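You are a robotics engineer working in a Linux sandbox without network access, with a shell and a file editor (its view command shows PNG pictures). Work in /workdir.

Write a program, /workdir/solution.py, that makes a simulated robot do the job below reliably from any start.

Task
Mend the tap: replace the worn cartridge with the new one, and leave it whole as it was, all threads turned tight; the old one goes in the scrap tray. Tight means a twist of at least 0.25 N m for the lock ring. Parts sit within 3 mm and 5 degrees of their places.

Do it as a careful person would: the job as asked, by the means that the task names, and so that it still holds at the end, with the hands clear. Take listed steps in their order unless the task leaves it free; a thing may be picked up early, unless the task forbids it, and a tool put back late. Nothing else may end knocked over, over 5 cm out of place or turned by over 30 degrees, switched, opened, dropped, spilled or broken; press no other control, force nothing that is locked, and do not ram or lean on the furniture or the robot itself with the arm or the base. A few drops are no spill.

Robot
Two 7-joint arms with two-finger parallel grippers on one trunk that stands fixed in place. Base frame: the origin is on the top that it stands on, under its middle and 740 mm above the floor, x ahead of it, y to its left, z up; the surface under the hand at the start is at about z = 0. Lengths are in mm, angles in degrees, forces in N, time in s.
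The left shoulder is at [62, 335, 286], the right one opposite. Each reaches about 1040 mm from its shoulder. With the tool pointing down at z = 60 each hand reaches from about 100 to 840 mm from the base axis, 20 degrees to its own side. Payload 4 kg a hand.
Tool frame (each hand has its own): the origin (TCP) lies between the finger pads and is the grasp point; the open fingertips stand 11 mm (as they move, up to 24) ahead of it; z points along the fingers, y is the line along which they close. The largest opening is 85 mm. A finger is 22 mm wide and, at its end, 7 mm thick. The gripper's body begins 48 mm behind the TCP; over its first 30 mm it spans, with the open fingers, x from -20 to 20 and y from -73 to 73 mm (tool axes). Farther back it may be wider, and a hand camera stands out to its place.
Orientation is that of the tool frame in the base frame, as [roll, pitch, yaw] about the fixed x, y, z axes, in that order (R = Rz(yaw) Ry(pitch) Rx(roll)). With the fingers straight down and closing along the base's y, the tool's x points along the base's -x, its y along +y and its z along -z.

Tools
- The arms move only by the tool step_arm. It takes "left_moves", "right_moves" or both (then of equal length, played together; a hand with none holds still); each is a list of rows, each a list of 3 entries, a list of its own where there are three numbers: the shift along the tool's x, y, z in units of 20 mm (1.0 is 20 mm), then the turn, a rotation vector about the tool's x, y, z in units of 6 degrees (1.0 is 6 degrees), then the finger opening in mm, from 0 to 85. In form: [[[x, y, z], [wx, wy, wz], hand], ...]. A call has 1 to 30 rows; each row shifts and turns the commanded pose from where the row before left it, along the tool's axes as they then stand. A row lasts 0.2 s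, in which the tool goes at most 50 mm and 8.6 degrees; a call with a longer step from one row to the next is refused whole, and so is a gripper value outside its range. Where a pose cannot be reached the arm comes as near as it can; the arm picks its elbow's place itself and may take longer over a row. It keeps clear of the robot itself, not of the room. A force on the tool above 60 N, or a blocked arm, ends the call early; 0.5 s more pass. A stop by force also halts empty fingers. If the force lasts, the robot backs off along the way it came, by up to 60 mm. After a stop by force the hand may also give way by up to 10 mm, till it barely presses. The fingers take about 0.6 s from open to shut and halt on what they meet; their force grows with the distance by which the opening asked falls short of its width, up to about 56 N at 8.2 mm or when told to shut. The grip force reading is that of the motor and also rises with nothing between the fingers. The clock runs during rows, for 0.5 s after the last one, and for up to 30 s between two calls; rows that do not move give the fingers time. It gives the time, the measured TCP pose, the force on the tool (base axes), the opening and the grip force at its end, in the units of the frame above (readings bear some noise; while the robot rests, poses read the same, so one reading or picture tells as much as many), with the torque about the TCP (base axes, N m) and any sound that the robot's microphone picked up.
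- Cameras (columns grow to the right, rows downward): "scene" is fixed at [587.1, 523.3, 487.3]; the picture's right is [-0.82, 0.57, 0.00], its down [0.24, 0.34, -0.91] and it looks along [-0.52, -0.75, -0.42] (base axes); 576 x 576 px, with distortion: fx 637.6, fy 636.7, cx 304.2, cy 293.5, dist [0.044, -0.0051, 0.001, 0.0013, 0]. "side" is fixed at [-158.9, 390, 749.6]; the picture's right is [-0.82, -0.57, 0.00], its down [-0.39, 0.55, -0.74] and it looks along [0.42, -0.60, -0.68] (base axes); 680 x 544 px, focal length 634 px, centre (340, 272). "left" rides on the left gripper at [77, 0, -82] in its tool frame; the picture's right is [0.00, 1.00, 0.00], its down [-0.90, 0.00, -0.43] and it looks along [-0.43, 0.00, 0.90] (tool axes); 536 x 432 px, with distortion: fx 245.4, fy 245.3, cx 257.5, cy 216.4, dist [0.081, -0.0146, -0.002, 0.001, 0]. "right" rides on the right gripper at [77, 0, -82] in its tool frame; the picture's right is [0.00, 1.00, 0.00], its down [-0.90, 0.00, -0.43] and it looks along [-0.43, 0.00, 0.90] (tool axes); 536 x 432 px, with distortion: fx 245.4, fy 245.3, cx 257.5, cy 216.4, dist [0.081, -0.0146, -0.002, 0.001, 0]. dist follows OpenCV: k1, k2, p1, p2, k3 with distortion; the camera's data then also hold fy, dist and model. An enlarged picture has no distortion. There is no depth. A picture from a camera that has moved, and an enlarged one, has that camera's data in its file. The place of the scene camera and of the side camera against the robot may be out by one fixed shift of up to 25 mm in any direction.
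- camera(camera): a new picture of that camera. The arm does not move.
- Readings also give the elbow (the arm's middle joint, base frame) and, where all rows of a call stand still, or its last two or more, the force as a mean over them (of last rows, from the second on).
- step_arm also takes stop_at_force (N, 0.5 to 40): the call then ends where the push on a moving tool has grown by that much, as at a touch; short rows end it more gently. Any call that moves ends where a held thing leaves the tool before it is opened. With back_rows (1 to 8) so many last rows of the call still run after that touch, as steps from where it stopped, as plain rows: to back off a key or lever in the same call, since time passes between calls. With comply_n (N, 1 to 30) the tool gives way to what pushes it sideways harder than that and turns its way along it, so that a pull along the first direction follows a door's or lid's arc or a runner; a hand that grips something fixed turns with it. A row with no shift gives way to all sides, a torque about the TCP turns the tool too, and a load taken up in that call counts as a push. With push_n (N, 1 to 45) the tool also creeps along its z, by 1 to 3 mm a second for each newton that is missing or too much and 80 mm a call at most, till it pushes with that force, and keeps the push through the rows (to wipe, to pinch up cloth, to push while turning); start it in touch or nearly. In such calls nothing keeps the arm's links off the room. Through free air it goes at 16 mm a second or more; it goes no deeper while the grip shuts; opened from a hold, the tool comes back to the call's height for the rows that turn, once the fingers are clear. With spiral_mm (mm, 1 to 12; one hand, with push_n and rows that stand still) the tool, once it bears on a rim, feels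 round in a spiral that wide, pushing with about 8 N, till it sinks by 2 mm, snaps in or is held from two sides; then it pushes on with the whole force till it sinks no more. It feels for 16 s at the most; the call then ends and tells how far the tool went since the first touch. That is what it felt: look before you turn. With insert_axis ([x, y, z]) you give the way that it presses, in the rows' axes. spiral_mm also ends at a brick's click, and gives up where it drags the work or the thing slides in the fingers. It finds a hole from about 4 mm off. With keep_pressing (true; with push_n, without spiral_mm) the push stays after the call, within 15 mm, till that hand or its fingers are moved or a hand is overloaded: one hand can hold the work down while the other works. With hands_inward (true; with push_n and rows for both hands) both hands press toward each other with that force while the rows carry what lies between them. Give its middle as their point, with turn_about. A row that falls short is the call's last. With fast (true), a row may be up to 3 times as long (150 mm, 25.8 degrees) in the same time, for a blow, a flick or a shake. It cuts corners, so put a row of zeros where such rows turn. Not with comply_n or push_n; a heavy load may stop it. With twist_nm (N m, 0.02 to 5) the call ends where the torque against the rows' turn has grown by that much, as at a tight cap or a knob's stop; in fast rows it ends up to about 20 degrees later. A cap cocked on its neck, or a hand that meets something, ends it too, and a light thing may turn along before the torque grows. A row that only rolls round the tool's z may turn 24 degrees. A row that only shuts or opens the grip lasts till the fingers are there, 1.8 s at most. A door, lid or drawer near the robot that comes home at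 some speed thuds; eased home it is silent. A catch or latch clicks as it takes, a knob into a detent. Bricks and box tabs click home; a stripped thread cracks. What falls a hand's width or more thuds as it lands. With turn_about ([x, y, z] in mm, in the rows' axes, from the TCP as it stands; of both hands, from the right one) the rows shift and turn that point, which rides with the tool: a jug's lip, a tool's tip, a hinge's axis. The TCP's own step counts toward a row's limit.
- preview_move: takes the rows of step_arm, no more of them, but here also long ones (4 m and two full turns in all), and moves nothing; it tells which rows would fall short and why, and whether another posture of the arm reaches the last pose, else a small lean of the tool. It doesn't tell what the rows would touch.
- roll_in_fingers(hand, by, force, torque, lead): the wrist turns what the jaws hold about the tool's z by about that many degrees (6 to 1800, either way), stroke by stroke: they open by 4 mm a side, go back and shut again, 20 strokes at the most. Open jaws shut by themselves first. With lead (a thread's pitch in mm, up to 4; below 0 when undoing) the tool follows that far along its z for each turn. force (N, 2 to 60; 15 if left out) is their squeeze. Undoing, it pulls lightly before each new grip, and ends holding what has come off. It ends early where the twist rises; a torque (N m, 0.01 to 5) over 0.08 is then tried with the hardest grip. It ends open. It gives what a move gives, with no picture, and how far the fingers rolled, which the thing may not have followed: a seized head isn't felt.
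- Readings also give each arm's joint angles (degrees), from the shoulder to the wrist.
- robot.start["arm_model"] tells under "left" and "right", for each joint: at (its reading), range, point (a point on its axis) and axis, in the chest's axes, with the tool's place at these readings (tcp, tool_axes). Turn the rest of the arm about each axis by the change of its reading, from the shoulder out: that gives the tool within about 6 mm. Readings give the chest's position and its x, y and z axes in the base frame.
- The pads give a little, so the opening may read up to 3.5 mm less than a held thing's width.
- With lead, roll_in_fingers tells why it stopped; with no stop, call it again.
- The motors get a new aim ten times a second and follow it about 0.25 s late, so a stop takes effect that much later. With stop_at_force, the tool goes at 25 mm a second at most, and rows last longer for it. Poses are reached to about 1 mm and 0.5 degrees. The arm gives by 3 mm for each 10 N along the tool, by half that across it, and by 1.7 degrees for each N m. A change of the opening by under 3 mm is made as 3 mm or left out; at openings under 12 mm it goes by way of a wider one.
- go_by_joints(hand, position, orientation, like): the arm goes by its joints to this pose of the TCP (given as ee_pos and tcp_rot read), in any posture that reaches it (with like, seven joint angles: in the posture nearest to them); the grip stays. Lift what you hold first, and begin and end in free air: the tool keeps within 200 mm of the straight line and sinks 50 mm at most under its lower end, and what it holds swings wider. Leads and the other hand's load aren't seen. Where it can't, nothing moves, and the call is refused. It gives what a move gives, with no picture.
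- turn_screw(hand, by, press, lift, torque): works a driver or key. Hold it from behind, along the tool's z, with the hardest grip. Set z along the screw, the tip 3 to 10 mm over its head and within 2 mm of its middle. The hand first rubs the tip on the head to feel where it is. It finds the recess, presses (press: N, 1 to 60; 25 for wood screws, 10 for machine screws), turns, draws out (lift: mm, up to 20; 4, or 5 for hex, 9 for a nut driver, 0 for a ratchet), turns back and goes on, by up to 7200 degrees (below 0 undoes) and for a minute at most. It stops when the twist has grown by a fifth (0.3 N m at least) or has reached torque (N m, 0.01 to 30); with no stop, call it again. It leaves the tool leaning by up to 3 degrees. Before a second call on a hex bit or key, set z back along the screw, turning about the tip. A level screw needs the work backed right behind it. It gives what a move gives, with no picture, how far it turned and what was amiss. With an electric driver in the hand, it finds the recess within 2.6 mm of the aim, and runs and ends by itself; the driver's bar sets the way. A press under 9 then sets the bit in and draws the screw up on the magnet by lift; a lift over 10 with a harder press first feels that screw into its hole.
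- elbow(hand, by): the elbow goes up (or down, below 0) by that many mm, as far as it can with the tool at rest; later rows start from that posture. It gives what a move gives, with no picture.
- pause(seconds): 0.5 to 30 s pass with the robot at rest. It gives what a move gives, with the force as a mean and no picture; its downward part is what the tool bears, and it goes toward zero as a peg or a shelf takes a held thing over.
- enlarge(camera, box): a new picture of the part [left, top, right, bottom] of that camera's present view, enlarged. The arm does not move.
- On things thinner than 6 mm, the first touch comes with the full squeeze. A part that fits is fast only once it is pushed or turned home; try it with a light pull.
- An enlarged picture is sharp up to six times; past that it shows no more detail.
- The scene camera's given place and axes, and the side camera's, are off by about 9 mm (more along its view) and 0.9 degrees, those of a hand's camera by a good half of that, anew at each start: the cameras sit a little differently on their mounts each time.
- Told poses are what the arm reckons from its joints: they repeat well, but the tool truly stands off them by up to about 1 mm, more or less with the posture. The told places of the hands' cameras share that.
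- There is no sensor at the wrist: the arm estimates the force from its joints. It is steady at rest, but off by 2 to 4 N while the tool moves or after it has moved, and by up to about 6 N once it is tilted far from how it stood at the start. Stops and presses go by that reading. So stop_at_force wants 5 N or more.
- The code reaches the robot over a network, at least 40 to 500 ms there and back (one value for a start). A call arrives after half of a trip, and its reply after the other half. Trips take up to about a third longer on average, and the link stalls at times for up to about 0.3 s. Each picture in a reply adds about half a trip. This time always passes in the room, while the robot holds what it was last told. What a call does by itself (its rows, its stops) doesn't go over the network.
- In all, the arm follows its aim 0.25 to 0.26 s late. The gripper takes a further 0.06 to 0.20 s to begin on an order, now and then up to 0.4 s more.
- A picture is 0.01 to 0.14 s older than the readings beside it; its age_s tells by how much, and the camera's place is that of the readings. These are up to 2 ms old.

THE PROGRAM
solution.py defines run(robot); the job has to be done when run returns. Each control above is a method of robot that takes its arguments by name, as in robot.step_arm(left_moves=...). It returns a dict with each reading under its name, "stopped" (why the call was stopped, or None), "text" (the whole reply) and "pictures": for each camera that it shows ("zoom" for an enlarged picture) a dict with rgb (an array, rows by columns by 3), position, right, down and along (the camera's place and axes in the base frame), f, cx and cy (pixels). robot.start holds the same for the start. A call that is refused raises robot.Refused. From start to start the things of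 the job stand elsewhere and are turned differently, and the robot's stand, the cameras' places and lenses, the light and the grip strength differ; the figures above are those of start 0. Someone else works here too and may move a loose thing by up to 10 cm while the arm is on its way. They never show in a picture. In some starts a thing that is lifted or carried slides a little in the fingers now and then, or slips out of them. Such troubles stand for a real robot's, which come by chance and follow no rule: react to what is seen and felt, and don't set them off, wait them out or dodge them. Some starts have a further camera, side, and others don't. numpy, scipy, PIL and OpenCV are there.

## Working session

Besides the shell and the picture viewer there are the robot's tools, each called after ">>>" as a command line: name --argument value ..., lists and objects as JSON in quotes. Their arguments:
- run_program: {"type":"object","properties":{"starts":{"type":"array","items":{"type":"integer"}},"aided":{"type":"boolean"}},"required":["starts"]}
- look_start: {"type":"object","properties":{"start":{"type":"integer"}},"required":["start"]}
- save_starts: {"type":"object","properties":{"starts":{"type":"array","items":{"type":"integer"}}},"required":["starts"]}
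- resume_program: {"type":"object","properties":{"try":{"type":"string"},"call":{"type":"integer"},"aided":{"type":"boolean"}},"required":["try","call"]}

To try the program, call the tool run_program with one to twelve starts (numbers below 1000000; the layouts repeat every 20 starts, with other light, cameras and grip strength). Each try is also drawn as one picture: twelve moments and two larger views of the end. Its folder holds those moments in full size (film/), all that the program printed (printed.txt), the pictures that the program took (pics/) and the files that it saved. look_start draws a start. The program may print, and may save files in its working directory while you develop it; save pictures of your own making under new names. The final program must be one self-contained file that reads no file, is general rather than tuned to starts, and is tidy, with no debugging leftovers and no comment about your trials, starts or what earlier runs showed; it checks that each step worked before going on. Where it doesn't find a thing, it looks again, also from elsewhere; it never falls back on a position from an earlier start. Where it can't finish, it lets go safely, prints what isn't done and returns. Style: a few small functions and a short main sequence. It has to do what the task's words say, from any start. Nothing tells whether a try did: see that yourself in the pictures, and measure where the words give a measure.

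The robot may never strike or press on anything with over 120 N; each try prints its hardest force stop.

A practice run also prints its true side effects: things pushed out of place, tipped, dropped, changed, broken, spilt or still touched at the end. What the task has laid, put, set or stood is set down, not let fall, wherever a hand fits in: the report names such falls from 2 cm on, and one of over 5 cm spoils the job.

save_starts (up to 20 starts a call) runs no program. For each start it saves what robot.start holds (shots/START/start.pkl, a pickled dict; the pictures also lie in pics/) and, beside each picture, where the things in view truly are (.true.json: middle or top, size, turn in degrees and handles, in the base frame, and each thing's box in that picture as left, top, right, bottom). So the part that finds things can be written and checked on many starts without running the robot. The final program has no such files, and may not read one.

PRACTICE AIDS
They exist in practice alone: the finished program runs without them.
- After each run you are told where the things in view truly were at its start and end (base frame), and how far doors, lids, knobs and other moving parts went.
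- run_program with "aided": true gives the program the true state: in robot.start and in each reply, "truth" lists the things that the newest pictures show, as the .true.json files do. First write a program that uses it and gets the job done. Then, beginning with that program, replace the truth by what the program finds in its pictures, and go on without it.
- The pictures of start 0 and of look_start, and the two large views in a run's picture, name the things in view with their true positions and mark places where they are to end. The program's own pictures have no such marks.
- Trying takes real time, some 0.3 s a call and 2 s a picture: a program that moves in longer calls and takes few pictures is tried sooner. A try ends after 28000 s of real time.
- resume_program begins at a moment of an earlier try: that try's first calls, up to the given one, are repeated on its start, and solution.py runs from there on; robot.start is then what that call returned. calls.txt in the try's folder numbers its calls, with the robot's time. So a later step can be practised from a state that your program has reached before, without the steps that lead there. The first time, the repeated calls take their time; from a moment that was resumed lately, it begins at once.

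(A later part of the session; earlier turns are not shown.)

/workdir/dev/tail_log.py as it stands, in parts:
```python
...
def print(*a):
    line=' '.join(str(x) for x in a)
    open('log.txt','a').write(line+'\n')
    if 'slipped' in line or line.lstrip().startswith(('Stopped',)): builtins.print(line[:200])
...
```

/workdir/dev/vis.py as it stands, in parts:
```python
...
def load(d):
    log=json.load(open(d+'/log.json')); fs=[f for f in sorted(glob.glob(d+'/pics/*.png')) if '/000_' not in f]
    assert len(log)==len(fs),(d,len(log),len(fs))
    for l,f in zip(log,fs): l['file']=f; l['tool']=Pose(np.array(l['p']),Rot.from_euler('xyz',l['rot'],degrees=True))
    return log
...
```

>>> run_program --starts '[100,102,114,117,118,120,122,103,104,105,106,107]' --aided true

```text
start 100: the program ran to its end; ended at 751 s after 438 calls; force stops 0; side effects: none; picture: runs/025_start100/film.png
truly, at the start (base frame, mm): new cartridge middle [118.0, -151.0, 36.0], turned 156.0 degrees; dome cover middle [240.0, -100.0, 110.0], turned -90.0 degrees; tap lever middle [240.0, -66.0, 144.0], turned -90.0 degrees; faucet scrap top [220.0, 145.0, 4.0], turned -90.0 degrees; leaflet middle [512.0, -49.0, 133.0], turned -84.0 degrees; scrap tray middle [220.0, 145.0, 15.0], turned -90.0 degrees; tap body middle [240.0, -72.0, 55.0], turned -90.0 degrees
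truly, at the end (base frame, mm): new cartridge middle [240.0, -101.0, 105.0], turned -90.0 degrees; lock ring middle [239.0, -101.0, 107.0], turned 46.0 degrees; dome cover middle [239.0, -101.0, 110.0], turned -91.0 degrees; tap lever middle [238.0, -67.0, 144.0], turned -89.0 degrees; worn cartridge middle [219.0, 145.0, 40.0], turned 0.0 degrees; faucet scrap top [220.0, 145.0, 4.0], turned -90.0 degrees; tap body middle [239.0, -73.0, 55.0], turned -90.0 degrees; leaflet middle [512.0, -49.0, 133.0], turned -84.0 degrees; scrap tray middle [220.0, 145.0, 15.0], turned -90.0 degrees
the lock ring slipped out of the fingers
the lever slipped out of the fingers

start 102: the program ran to its end; ended at 678 s after 376 calls; force stops 0; side effects: none; picture: runs/025_start102/film.png
truly, at the start (base frame, mm): new cartridge middle [7.0, -183.0, 36.0], turned -43.0 degrees; dome cover middle [190.0, -50.0, 110.0], turned -90.0 degrees; tap lever middle [190.0, -16.0, 144.0], turned -90.0 degrees; faucet scrap top [170.0, 195.0, 4.0], turned -90.0 degrees; leaflet middle [487.0, -97.0, 133.0], turned -78.0 degrees; tap body middle [190.0, -22.0, 55.0], turned -90.0 degrees
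truly, at the end (base frame, mm): new cartridge middle [191.0, -50.0, 106.0], turned -90.0 degrees; lock ring middle [190.0, -51.0, 107.0], turned -32.0 degrees; dome cover middle [190.0, -51.0, 110.0], turned -91.0 degrees; tap lever middle [191.0, -17.0, 144.0], turned -93.0 degrees; worn cartridge middle [168.0, 196.0, 40.0], turned 0.0 degrees; faucet scrap top [170.0, 195.0, 4.0], turned -90.0 degrees; tap body middle [190.0, -23.0, 55.0], turned -90.0 degrees; leaflet middle [487.0, -97.0, 133.0], turned -78.0 degrees; scrap tray middle [170.0, 195.0, 15.0], turned -90.0 degrees

start 114: the program ran to its end; ended at 669 s after 371 calls; force stops 0; side effects: none; picture: runs/025_start114/film.png
truly, at the start (base frame, mm): new cartridge middle [433.0, -124.0, 36.0], turned -37.0 degrees; dome cover middle [290.0, 0.0, 110.0], turned -90.0 degrees; tap lever middle [290.0, 34.0, 144.0], turned -90.0 degrees; faucet scrap top [270.0, 245.0, 4.0], turned -90.0 degrees; scrap tray middle [270.0, 245.0, 15.0], turned -90.0 degrees; leaflet middle [637.0, 92.0, 133.0], turned -82.0 degrees; tap body middle [290.0, 28.0, 55.0], turned -90.0 degrees
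truly, at the end (base frame, mm): new cartridge middle [291.0, 0.0, 105.0], turned -90.0 degrees; lock ring middle [290.0, 0.0, 107.0], turned -46.0 degrees; dome cover middle [290.0, 0.0, 110.0], turned -92.0 degrees; tap lever middle [290.0, 34.0, 144.0], turned -90.0 degrees; worn cartridge middle [270.0, 246.0, 40.0], turned 0.0 degrees; faucet scrap top [270.0, 245.0, 4.0], turned -90.0 degrees; tap body middle [290.0, 28.0, 55.0], turned -90.0 degrees; scrap tray middle [270.0, 245.0, 15.0], turned -90.0 degrees; leaflet middle [637.0, 92.0, 133.0], turned -82.0 degrees

start 117: the program ran to its end; ended at 686 s after 380 calls; force stops 0; side effects: none; picture: runs/025_start117/film.png
truly, at the start (base frame, mm): new cartridge middle [231.0, -235.0, 36.0], turned 20.0 degrees; dome cover middle [290.0, -50.0, 110.0], turned -90.0 degrees; tap lever middle [290.0, -16.0, 144.0], turned -90.0 degrees; faucet scrap top [270.0, 195.0, 4.0], turned -90.0 degrees; leaflet middle [566.0, -26.0, 133.0], turned -89.0 degrees; scrap tray middle [270.0, 195.0, 15.0], turned -90.0 degrees; tap body middle [290.0, -22.0, 55.0], turned -90.0 degrees
truly, at the end (base frame, mm): new cartridge middle [291.0, -50.0, 105.0], turned -90.0 degrees; lock ring middle [290.0, -51.0, 107.0], turned -25.0 degrees; dome cover middle [290.0, -51.0, 110.0], turned -91.0 degrees; tap lever middle [289.0, -17.0, 144.0], turned -89.0 degrees; worn cartridge middle [269.0, 195.0, 40.0], turned 0.0 degrees; faucet scrap top [270.0, 195.0, 4.0], turned -90.0 degrees; tap body middle [290.0, -23.0, 55.0], turned -90.0 degrees; leaflet middle [566.0, -26.0, 133.0], turned -89.0 degrees; scrap tray middle [270.0, 195.0, 15.0], turned -90.0 degrees

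start 118: the program ran to its end; ended at 808 s after 495 calls; force stops 0; side effects: none; picture: runs/025_start118/film.png
truly, at the start (base frame, mm): new cartridge middle [234.0, -319.0, 36.0], turned 14.0 degrees; dome cover middle [190.0, -50.0, 110.0], turned -90.0 degrees; tap lever middle [190.0, -16.0, 144.0], turned -90.0 degrees; faucet scrap top [170.0, 195.0, 4.0], turned -90.0 degrees; leaflet middle [480.0, -25.0, 133.0], turned -83.0 degrees; tap body middle [190.0, -22.0, 55.0], turned -90.0 degrees; scrap tray middle [170.0, 195.0, 15.0], turned -90.0 degrees
truly, at the end (base frame, mm): new cartridge middle [191.0, -53.0, 106.0], turned -90.0 degrees; dome cover middle [190.0, -54.0, 110.0], turned -91.0 degrees; tap lever middle [190.0, -20.0, 144.0], turned -91.0 degrees; worn cartridge middle [169.0, 196.0, 40.0], turned 0.0 degrees; faucet scrap top [170.0, 195.0, 4.0], turned -90.0 degrees; tap body middle [190.0, -26.0, 55.0], turned -90.0 degrees; leaflet middle [480.0, -25.0, 133.0], turned -83.0 degrees; scrap tray middle [170.0, 195.0, 15.0], turned -90.0 degrees

start 120: the program ran to its end; ended at 771 s after 427 calls; force stops 0; side effects: none; picture: runs/025_start120/film.png
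truly, at the start (base frame, mm): new cartridge middle [117.0, -151.0, 36.0], turned 156.0 degrees; dome cover middle [240.0, -100.0, 110.0], turned -90.0 degrees; tap lever middle [240.0, -66.0, 144.0], turned -90.0 degrees; faucet scrap top [220.0, 145.0, 4.0], turned -90.0 degrees; leaflet middle [512.0, -49.0, 133.0], turned -84.0 degrees; small enamel tin middle [650.0, -620.0, 36.0], turned -77.0 degrees; tap body middle [240.0, -72.0, 55.0], turned -90.0 degrees
truly, at the end (base frame, mm): new cartridge middle [242.0, -102.0, 105.0], turned -90.0 degrees; dome cover middle [240.0, -103.0, 110.0], turned -90.0 degrees; tap lever middle [241.0, -69.0, 144.0], turned -91.0 degrees; worn cartridge middle [220.0, 146.0, 40.0], turned 0.0 degrees; faucet scrap top [220.0, 145.0, 4.0], turned -90.0 degrees; tap body middle [240.0, -75.0, 55.0], turned -90.0 degrees; leaflet middle [512.0, -49.0, 133.0], turned -84.0 degrees; scrap tray middle [220.0, 145.0, 15.0], turned -90.0 degrees
the lock ring slipped out of the fingers

start 122: the program ran to its end; ended at 414 s after 187 calls; force stops 0; side effects: none; picture: runs/025_start122/film.png
truly, at the start (base frame, mm): new cartridge middle [7.0, -183.0, 36.0], turned -43.0 degrees; dome cover middle [190.0, -50.0, 110.0], turned -90.0 degrees; tap lever middle [190.0, -16.0, 144.0], turned -90.0 degrees; faucet scrap top [170.0, 195.0, 4.0], turned -90.0 degrees; leaflet middle [487.0, -97.0, 133.0], turned -78.0 degrees; small enamel tin middle [600.0, -570.0, 36.0], turned -77.0 degrees; tap body middle [190.0, -22.0, 55.0], turned -90.0 degrees; scrap tray middle [170.0, 195.0, 15.0], turned -90.0 degrees
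truly, at the end (base frame, mm): new cartridge middle [7.0, -183.0, 36.0], turned -43.0 degrees; lock ring middle [190.0, -51.0, 107.0], turned -90.0 degrees; dome cover middle [298.0, -344.0, 12.0], turned 24.0 degrees; tap lever middle [316.0, -173.0, 18.0], turned -118.0 degrees; worn cartridge middle [191.0, -51.0, 105.0], turned -90.0 degrees; faucet scrap top [170.0, 195.0, 4.0], turned -90.0 degrees; leaflet middle [487.0, -97.0, 133.0], turned -78.0 degrees; tap body middle [190.0, -23.0, 55.0], turned -90.0 degrees
the dome slipped out of the fingers
the dome slipped out of the fingers
Stopped: no clear way for the hand. Not done: park the dome, park the lock ring, scrap the worn cartridge, fit the new cartridge, fit the lock ring, fit the dome, fit the lever

start 103: the program ran to its end; ended at 786 s after 385 calls; force stops 0; side effects: none; picture: runs/025_start103/film.png
truly, at the start (base frame, mm): new cartridge middle [172.0, 71.0, 36.0], turned 109.0 degrees; dome cover middle [290.0, 50.0, 110.0], turned -90.0 degrees; tap lever middle [290.0, 84.0, 144.0], turned -90.0 degrees; faucet scrap top [270.0, 295.0, 4.0], turned -90.0 degrees; leaflet middle [522.0, 46.0, 133.0], turned -106.0 degrees; tap body middle [290.0, 78.0, 55.0], turned -90.0 degrees; scrap tray middle [270.0, 295.0, 15.0], turned -90.0 degrees; masking tape middle [700.0, 570.0, 13.0], turned -103.0 degrees
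truly, at the end (base frame, mm): new cartridge middle [292.0, 50.0, 105.0], turned -90.0 degrees; lock ring middle [290.0, 49.0, 107.0], turned -25.0 degrees; dome cover middle [290.0, 49.0, 110.0], turned -92.0 degrees; tap lever middle [291.0, 83.0, 144.0], turned -91.0 degrees; worn cartridge middle [270.0, 295.0, 40.0], turned 0.0 degrees; faucet scrap top [270.0, 295.0, 4.0], turned -90.0 degrees; tap body middle [290.0, 77.0, 55.0], turned -90.0 degrees; leaflet middle [522.0, 46.0, 133.0], turned -106.0 degrees; scrap tray middle [270.0, 295.0, 15.0], turned -90.0 degrees

start 104: the program ran to its end; ended at 807 s after 452 calls; force stops 0; side effects: none; picture: runs/025_start104/film.png
truly, at the start (base frame, mm): new cartridge middle [386.0, -212.0, 36.0], turned 88.0 degrees; dome cover middle [290.0, -50.0, 110.0], turned -90.0 degrees; tap lever middle [290.0, -16.0, 144.0], turned -90.0 degrees; faucet scrap top [270.0, 195.0, 4.0], turned -90.0 degrees; leaflet middle [571.0, -14.0, 133.0], turned -102.0 degrees; scrap tray middle [270.0, 195.0, 15.0], turned -90.0 degrees; tap body middle [290.0, -22.0, 55.0], turned -90.0 degrees
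truly, at the end (base frame, mm): new cartridge middle [289.0, -53.0, 105.0], turned -90.0 degrees; dome cover middle [287.0, -54.0, 110.0], turned -91.0 degrees; tap lever middle [288.0, -20.0, 144.0], turned -91.0 degrees; worn cartridge middle [269.0, 196.0, 40.0], turned 0.0 degrees; faucet scrap top [270.0, 195.0, 4.0], turned -90.0 degrees; tap body middle [287.0, -25.0, 55.0], turned -90.0 degrees; leaflet middle [571.0, -14.0, 133.0], turned -102.0 degrees; scrap tray middle [270.0, 195.0, 15.0], turned -90.0 degrees

start 105: the program ran to its end; ended at 790 s after 417 calls; force stops 0; side effects: none; picture: runs/025_start105/film.png
truly, at the start (base frame, mm): new cartridge middle [250.0, -394.0, 36.0], turned -110.0 degrees; dome cover middle [240.0, -150.0, 110.0], turned -90.0 degrees; tap lever middle [240.0, -116.0, 144.0], turned -90.0 degrees; faucet scrap top [220.0, 95.0, 4.0], turned -90.0 degrees; leaflet middle [521.0, -97.0, 133.0], turned -96.0 degrees
truly, at the end (base frame, mm): new cartridge middle [238.0, -152.0, 106.0], turned -93.0 degrees; dome cover middle [237.0, -152.0, 110.0], turned -93.0 degrees; tap lever middle [238.0, -119.0, 144.0], turned -92.0 degrees; worn cartridge middle [220.0, 97.0, 40.0], turned 0.0 degrees; faucet scrap top [220.0, 95.0, 4.0], turned -90.0 degrees; tap body middle [238.0, -124.0, 55.0], turned -93.0 degrees; leaflet middle [521.0, -97.0, 133.0], turned -96.0 degrees; scrap tray middle [220.0, 95.0, 15.0], turned -90.0 degrees

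start 106: the program ran to its end; ended at 646 s after 352 calls; force stops 0; side effects: none; picture: runs/025_start106/film.png
truly, at the start (base frame, mm): new cartridge middle [278.0, -188.0, 36.0], turned 61.0 degrees; dome cover middle [290.0, 0.0, 110.0], turned -90.0 degrees; tap lever middle [290.0, 34.0, 144.0], turned -90.0 degrees; faucet scrap top [270.0, 245.0, 4.0], turned -90.0 degrees; leaflet middle [550.0, -25.0, 133.0], turned -86.0 degrees; tap body middle [290.0, 28.0, 55.0], turned -90.0 degrees; scrap tray middle [270.0, 245.0, 15.0], turned -90.0 degrees
truly, at the end (base frame, mm): new cartridge middle [291.0, 0.0, 105.0], turned -90.0 degrees; lock ring middle [290.0, 0.0, 107.0], turned -29.0 degrees; dome cover middle [290.0, 0.0, 110.0], turned -90.0 degrees; tap lever middle [289.0, 34.0, 144.0], turned -89.0 degrees; worn cartridge middle [269.0, 246.0, 40.0], turned 0.0 degrees; faucet scrap top [270.0, 245.0, 4.0], turned -90.0 degrees; tap body middle [290.0, 28.0, 55.0], turned -90.0 degrees; leaflet middle [550.0, -25.0, 133.0], turned -86.0 degrees; scrap tray middle [270.0, 245.0, 15.0], turned -90.0 degrees

start 107: the program ran to its end; ended at 759 s after 421 calls; force stops 0; side effects: none; picture: runs/025_start107/film.png
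truly, at the start (base frame, mm): new cartridge middle [165.0, -271.0, 36.0], turned -163.0 degrees; dome cover middle [290.0, -150.0, 110.0], turned -90.0 degrees; tap lever middle [290.0, -116.0, 144.0], turned -90.0 degrees; faucet scrap top [270.0, 95.0, 4.0], turned -90.0 degrees; leaflet middle [561.0, -145.0, 133.0], turned -81.0 degrees; tap body middle [290.0, -122.0, 55.0], turned -90.0 degrees; scrap tray middle [270.0, 95.0, 15.0], turned -90.0 degrees
truly, at the end (base frame, mm): new cartridge middle [290.0, -154.0, 106.0], turned -91.0 degrees; lock ring middle [288.0, -154.0, 107.0], turned -24.0 degrees; dome cover middle [288.0, -154.0, 110.0], turned -90.0 degrees; tap lever middle [288.0, -120.0, 144.0], turned -89.0 degrees; worn cartridge middle [270.0, 97.0, 40.0], turned 0.0 degrees; faucet scrap top [270.0, 95.0, 4.0], turned -90.0 degrees; tap body middle [288.0, -125.0, 55.0], turned -90.0 degrees; leaflet middle [561.0, -145.0, 133.0], turned -81.0 degrees; scrap tray middle [270.0, 95.0, 15.0], turned -90.0 degrees
```

```bash
cd /workdir && sed -n '/take_off.*lever/,$p' runs/025_start122/log.txt | cut -c1-240; echo ------; grep -B6 -A22 slipped runs/025_start100/log.txt | cut -c1-220
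```

```text
take_off 179.3 call 49 lever
   measure_tap tap True 0.83 [190.7 -49.1   0.   90.3   0. ] err [0.7 0.9 0.  0.3] cpu 1 pic 15
steady 211.8 call 70
   swing 225.8 [-9.0, 16.0, 1.0, 67.0, 0.0, 97.0, 10.0]
   swing 235.4 [-9.0, 15.0, 1.0, 71.0, -0.0, 93.0, 10.0]
    242.1 {'stop_at_force': 6.0} [ 479.5 -399.4  399.7] 0 [2.  0.4 1.2] 0.17
   swing 254.7 [28.0, 0.0, -37.0, 85.0, 0.0, 94.0, -154.0]
   measure_tap tap True 0.78 [191.2 -50.    0.   90.3   0. ] err [1.2 1.  0.  0.3] cpu 1 pic 17
   heard pop 271.3
park 272.4 call 108
   swing 275.6 [64.0, 7.0, -1.0, 117.0, -0.0, 57.0, -154.0]
   grip lever 0.7 [ 299.7 -200.1   43.6   60.4    0.4] TRUE [316.0, -171.0, 61.0] -119.0 tilt 4 slid [-0.1  0.5  1.4] cpu 0 pic 19
set_down 279.6 call 113 [ 300.  -200.     0.    60.3]
    284.4 {'stop_at_force': 6.0} [ 301.  -201.1   24.2] -120 [0.  1.5 2.2] 0.06
   measure lever True 0.81 [ 300.2 -201.6    0.    60.5    0. ] err [ 0.   1.   0.  -1.5] cpu 0 pic 20
   swing 297.6 [-10.0, 16.0, 1.0, 67.0, -1.0, 97.0, 10.0]
   swing 311.8 [-9.0, 15.0, 0.0, 72.0, 0.0, 93.0, 10.0]
take_off 312.7 call 129 dome
   swing 319.6 [27.0, 1.0, -38.0, 85.0, 0.0, 95.0, 26.0]
   measure_tap tap True 0.7 [191.3 -49.9   0.   90.9   0. ] err [1.3 1.1 0.  0.9] cpu 0 pic 21
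   heard pop 333.5
park 336.4 call 146
   swing 340.1 [62.0, 7.0, -3.0, 116.0, 0.0, 57.0, 26.0]
   heard thud 344.1
   !! 344.1 [ 320.1 -440.6  202. ] ['heard: thud', 'stopped in row 10 (right hand): the held thing left the tool; the commanded pose is now the measured one']
the dome slipped out of the fingers
retrieve 344.1 call 150 dome
   swing 348.8 [-17.0, -3.0, 6.0, 108.0, 0.0, 76.0, 114.0]
   sweep dome [ 298. -413.]/0:0.69 [ 322. -182.]/90:0.55 [  41. -251.]/90:0.50 cpu 2 pic 24
   inspect dome True 0.73 [ 300.6 -414.     0.5    0.9    0.5] err [  0.6  -1.    0.5 -90.1] cpu 1 pic 24
pick_up 366.8 call 161 dome
   grasp dome width 56 turn 0 lean 0 world lean 0 direct True leeway 114
   measure dome True 0.92 [ 300.8 -412.1    0.     1.     0. ] err [  0.8   0.9   0.  -90. ] cpu 0 pic 26
park 380.7 call 169
   swing 387.2 [-25.0, 20.0, -2.0, 134.0, 2.0, 26.0, 112.0]
   grip dome 0.01 [ 319.3 -440.6   47.6   90.9    0.1] TRUE [299.0, -347.0, 17.0] 23.0 tilt 168 slid [0. 0. 0.] cpu 0 pic 27
set_down 388.1 call 174 [ 320.  -440.     0.    90.9]
   !! 389.3 [ 319.5 -440.9   63.5] ['stopped in row 1 (right hand): the held thing left the tool; the commanded pose is now the measured one']
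the dome slipped out of the fingers
retrieve 389.3 call 175 dome
   sweep dome [ 298. -344.]/180:0.63 [ 322. -181.]/90:0.53 [ 577. -568.]/90:0.47 cpu 2 pic 29
   inspect dome True 0.81 [ 299.  -345.8   25.     0.7  177.6] TRUE [298.0, -344.0, 12.0] 24.0 tilt 180 cpu 1 pic 29
pick_up 410.9 call 185 dome
   grasp dome width 56 turn 45 lean 110 world lean 68 direct False leeway 48
Stopped: no clear way for the hand. Not done: park the dome, park the lock ring, scrap the worn cartridge, fit the new cartridge, fit the lock ring, fit the dome, fit the lever
withdraw 410.9 call 185
------
pick_up 422.9 call 230 lock ring
   grasp lock ring width 50 turn 0 lean 0 world lean 0 direct True leeway 43
   swing 429.6 [-16.0, 18.0, -1.0, 97.0, 0.0, 65.0, 104.0]
   measure lock ring True 0.96 [ 461.3 -440.8    0.    89.2    0. ] err [-0.7 -0.8  0.   7.2] cpu 0 pic 36
fit 438.1 call 240
   !! 439.3 [ 460.2 -440.7  180.8] ['stopped in row 4 (right hand): the held thing left the tool; the commanded pose is now the measured one']
the lock ring slipped out of the fingers
retrieve 439.3 call 241 lock ring
   swing 450.4 [-20.0, 15.0, 2.0, 87.0, -0.0, 78.0, -84.0]
   sweep lock ring [ 480. -438.]/0:0.94 [ 338. -396.]/0:0.23 [ 439. -219.]/90:0.21 cpu 2 pic 38
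   swing 463.0 [-10.0, 18.0, -1.0, 83.0, 0.0, 80.0, 85.0]
   inspect lock ring True 0.96 [ 480.4 -438.2    0.6    0.7    0.1] err [ -0.6  -0.2   0.6 -84.3] cpu 1 pic 38
pick_up 463.8 call 255 lock ring
   grasp lock ring width 50 turn 0 lean 0 world lean 0 direct True leeway 98
   measure lock ring True 0.97 [ 479.9 -438.     0.     0.3    0. ] err [ -1.1   0.    0.  -84.7] cpu 0 pic 40
fit 475.5 call 262
   swing 485.2 [46.0, 4.0, -2.0, 116.0, 0.0, 60.0, 119.0]
   measure_tap tap True 0.79 [ 238.  -101.6    0.    89.6    0. ] err [-1.  -0.6  0.  -0.4] cpu 0 pic 41
   grip lock ring 0.88 [ 256.6 -106.9  199.2  167.1    0.3] err [ -0.4  -0.9  -0.8 -83.9] slid [ 0.7 -0.3  0.9] cpu 0 pic 43
    495.4 {'stop_at_force': 6.0} [ 239.3 -101.3  132.2] 167 [ 2.  -1.6  0. ] -0.02
   MOVED 496.6 lock ring [239.0, -101.0, 117.0] 72.0 -> [239.0, -101.0, 113.0] 71.0 0 hand [ 238.1 -101.3  132.6]
    578.7 {'twist_nm': 0.35} [ 238.4 -101.5  123.3] -19 [2.9 0.2 5. ] -0.42
pick_up 584.2 call 318 dome
   grasp dome width 56 turn 0 lean 0 world lean 0 direct True leeway 81
   swing 586.9 [52.0, 4.0, -0.0, 120.0, 0.0, 56.0, -76.0]
   swing 593.9 [-14.0, 4.0, 1.0, 120.0, 0.0, 56.0, 104.0]
   measure dome True 0.97 [ 340.3 -399.7    0.    90.     0. ] err [-0.7  0.3  0.   1. ] cpu 0 pic 44
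   MOVED 596.7 dome cover [341.0, -400.0, 12.0] -91.0 -> [330.0, -390.0, 12.0] -91.0 0 hand [ 341.2 -399.    57.6]
   MOVED 598.8 dome cover [330.0, -390.0, 12.0] -91.0 -> [292.0, -355.0, 12.0] -91.0 0 hand [ 339.3 -400.    22.6]
--
pick_up 670.9 call 379 lever
   grasp lever width 48 turn 180 lean 0 world lean 0 direct True leeway 34
   swing 672.8 [50.0, 5.0, -2.0, 122.0, 0.0, 53.0, 67.0]
   measure lever True 0.6 [ 340.4 -240.2    0.  -179.4    0. ] err [-1.2 -0.2  0.   0.6] cpu 0 pic 52
fit 688.4 call 392
   !! 689.0 [ 340.2 -240.    61.2] ['stopped in row 1 (right hand): the held thing left the tool; the commanded pose is now the measured one']
the lever slipped out of the fingers
retrieve 689.0 call 393 lever
   swing 693.1 [19.0, -1.0, 1.0, 105.0, 0.0, 76.0, -17.0]
   sweep lever [ 339. -243.]/0:0.78 [ 458. -252.]/172:0.52 [285. -97.]/172:0.43 cpu 4 pic 54
   inspect lever True 0.88 [ 338.9 -243.5    1.4  166.2    0.9] err [-0.8  0.   1.4 -0.8] cpu 1 pic 54
pick_up 707.5 call 403 lever
   grasp lever width 48 turn 180 lean 0 world lean 0 direct True leeway 40
   measure lever True 0.8 [ 339.6 -243.5    0.   166.1    0. ] err [-0.1  0.1  0.  -0.9] cpu 0 pic 56
fit 721.8 call 411
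   measure_tap tap True 0.81 [ 238.  -102.     0.    89.5    0. ] err [-1.  -1.   0.  -0.5] cpu 0 pic 57
   grip lever 0.87 [237.4 -81.3 198.6  89.5   0.2] err [-0.6 -0.7 -0.4 -0.5] slid [0.7 0.5 0.3] cpu 0 pic 59
    732.4 {'stop_at_force': 6.0} [ 238.4 -101.6  149.3] -90 [ 1.2 -1.3  1.1] -0.01
press 732.4 call 420 lever [ 238.  -102.   148.1  -90.2]
    738.3 {'stop_at_force': 6.0} [ 238.5 -101.9  175.5] -90 [ 0.6 -2.2  1.5] -0.1
   heard snap 746.7
withdraw 747.9 call 436
```

View /workdir/runs/025_start122/film.png

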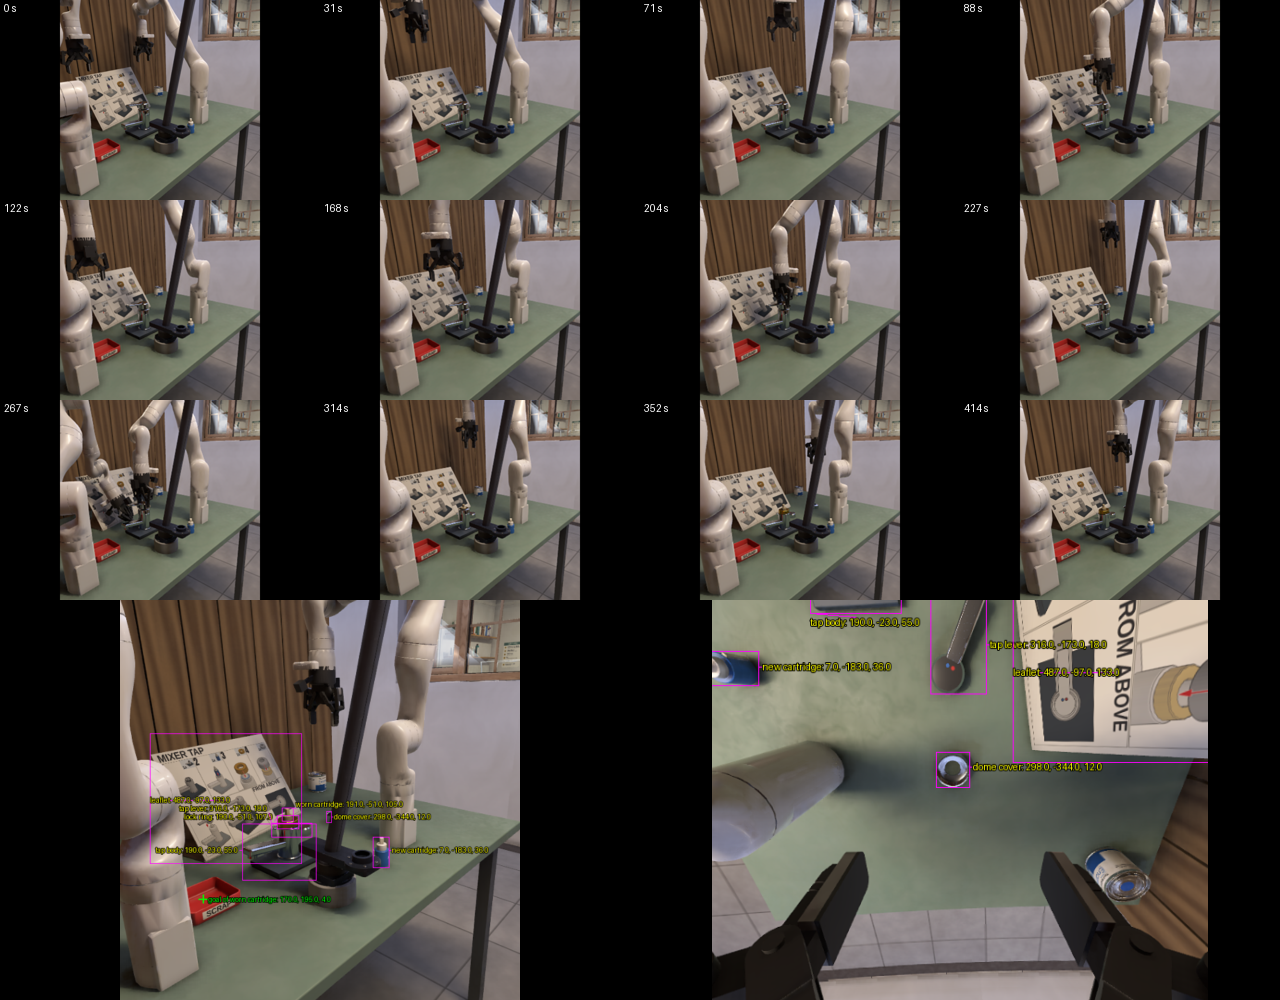

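```bash
cd /workdir && python3 - <<'EOF'
import json
L=json.load(open('runs/025_start122/log.json'))
for l in L[25:31]: print(l['tag'],l['call'],l['t'],l['opening'],[round(v) for v in l['p']],l['rot'])
EOF
sed -n 165,180p runs/025_start122/calls.txt | cut -c1-260
for f in runs/025_*/log.txt; do echo "== $f"; grep -E "False|!!|MOVED|steady|slipped|Stopped" $f | grep -v "stopped in row 3" | cut -c1-200; done
```

```text
inspect:dome 161 366.8 85.1 [312, -376, 300] [179.8, 0.6, 70.5]
measure:dome 164 372.6 80.2 [300, -413, 97] [-179.7, 0.2, 1.2]
measure_grip:dome 174 388.1 53.2 [319, -441, 67] [180.0, -0.1, 90.9]
search:dome 180 399.6 84.7 [304, -478, 299] [-179.8, 0.0, -113.2]
inspect:dome 182 403.9 84.7 [295, -384, 301] [179.8, 0.1, -93.4]
inspect:dome 185 410.9 84.7 [300, -304, 300] [179.9, -0.1, 86.7]
165 374.4 s step_arm
166 376.6 s step_arm
167 377.5 s step_arm
168 379.4 s step_arm
169 380.7 s step_arm
170 381.7 s step_arm
171 385.0 s step_arm
172 387.2 s go_by_joints
173 388.1 s step_arm
174 388.3 s enlarge
175 389.3 s step_arm
176 391.2 s step_arm
177 392.1 s step_arm
178 395.6 s step_arm
179 399.6 s step_arm
180 399.8 s enlarge
== runs/025_start100/log.txt
   !! 439.3 [ 460.2 -440.7  180.8] ['stopped in row 4 (right hand): the held thing left the tool; the commanded pose is now the measured one']
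the lock ring slipped out of the fingers
   MOVED 496.6 lock ring [239.0, -101.0, 117.0] 72.0 -> [239.0, -101.0, 113.0] 71.0 0 hand [ 238.1 -101.3  132.6]
   MOVED 596.7 dome cover [341.0, -400.0, 12.0] -91.0 -> [330.0, -390.0, 12.0] -91.0 0 hand [ 341.2 -399.    57.6]
   MOVED 598.8 dome cover [330.0, -390.0, 12.0] -91.0 -> [292.0, -355.0, 12.0] -91.0 0 hand [ 339.3 -400.    22.6]
   !! 689.0 [ 340.2 -240.    61.2] ['stopped in row 1 (right hand): the held thing left the tool; the commanded pose is now the measured one']
the lever slipped out of the fingers
== runs/025_start102/log.txt
== runs/025_start103/log.txt
== runs/025_start104/log.txt
steady 202.8 call 75
   MOVED 526.0 lock ring [361.0, -460.0, 8.0] -94.0 -> [278.0, -439.0, 8.0] -89.0 0 hand [ 359.6 -460.9   57.3]
   MOVED 528.0 lock ring [278.0, -439.0, 8.0] -89.0 -> [268.0, -437.0, 8.0] -88.0 0 hand [ 360.  -461.    23.4]
   grasp lock ring width 50 turn 0 lean 10 world lean 10 direct False leeway 70
== runs/025_start105/log.txt
steady 206.9 call 70
== runs/025_start106/log.txt
== runs/025_start107/log.txt
steady 199.8 call 68
== runs/025_start114/log.txt
   MOVED 467.8 lock ring [290.0, 0.0, 117.0] -20.0 -> [290.0, 0.0, 113.0] -21.0 0 hand [290.9   0.3 132.4]
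== runs/025_start117/log.txt
   MOVED 601.5 tap lever [363.0, -243.0, 18.0] 134.0 -> [362.0, -246.0, 18.0] 134.0 0 hand [ 340.  -218.2   98.2]
   MOVED 603.0 tap lever [362.0, -246.0, 18.0] 134.0 -> [335.0, -312.0, 18.0] 127.0 0 hand [ 338.9 -220.4   58.2]
== runs/025_start118/log.txt
steady 199.2 call 70
== runs/025_start120/log.txt
steady 195.9 call 68
   !! 518.0 [ 300.4 -499.3   61.9] ['stopped in row 1 (right hand): the held thing left the tool; the commanded pose is now the measured one']
the lock ring slipped out of the fingers
== runs/025_start122/log.txt
steady 211.8 call 70
   !! 344.1 [ 320.1 -440.6  202. ] ['heard: thud', 'stopped in row 10 (right hand): the held thing left the tool; the commanded pose is now the measured one']
the dome slipped out of the fingers
   !! 389.3 [ 319.5 -440.9   63.5] ['stopped in row 1 (right hand): the held thing left the tool; the commanded pose is now the measured one']
the dome slipped out of the fingers
   grasp dome width 56 turn 45 lean 110 world lean 68 direct False leeway 48
Stopped: no clear way for the hand. Not done: park the dome, park the lock ring, scrap the worn cartridge, fit the new cartridge, fit the lock ring, fit the dome, fit the lever
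```

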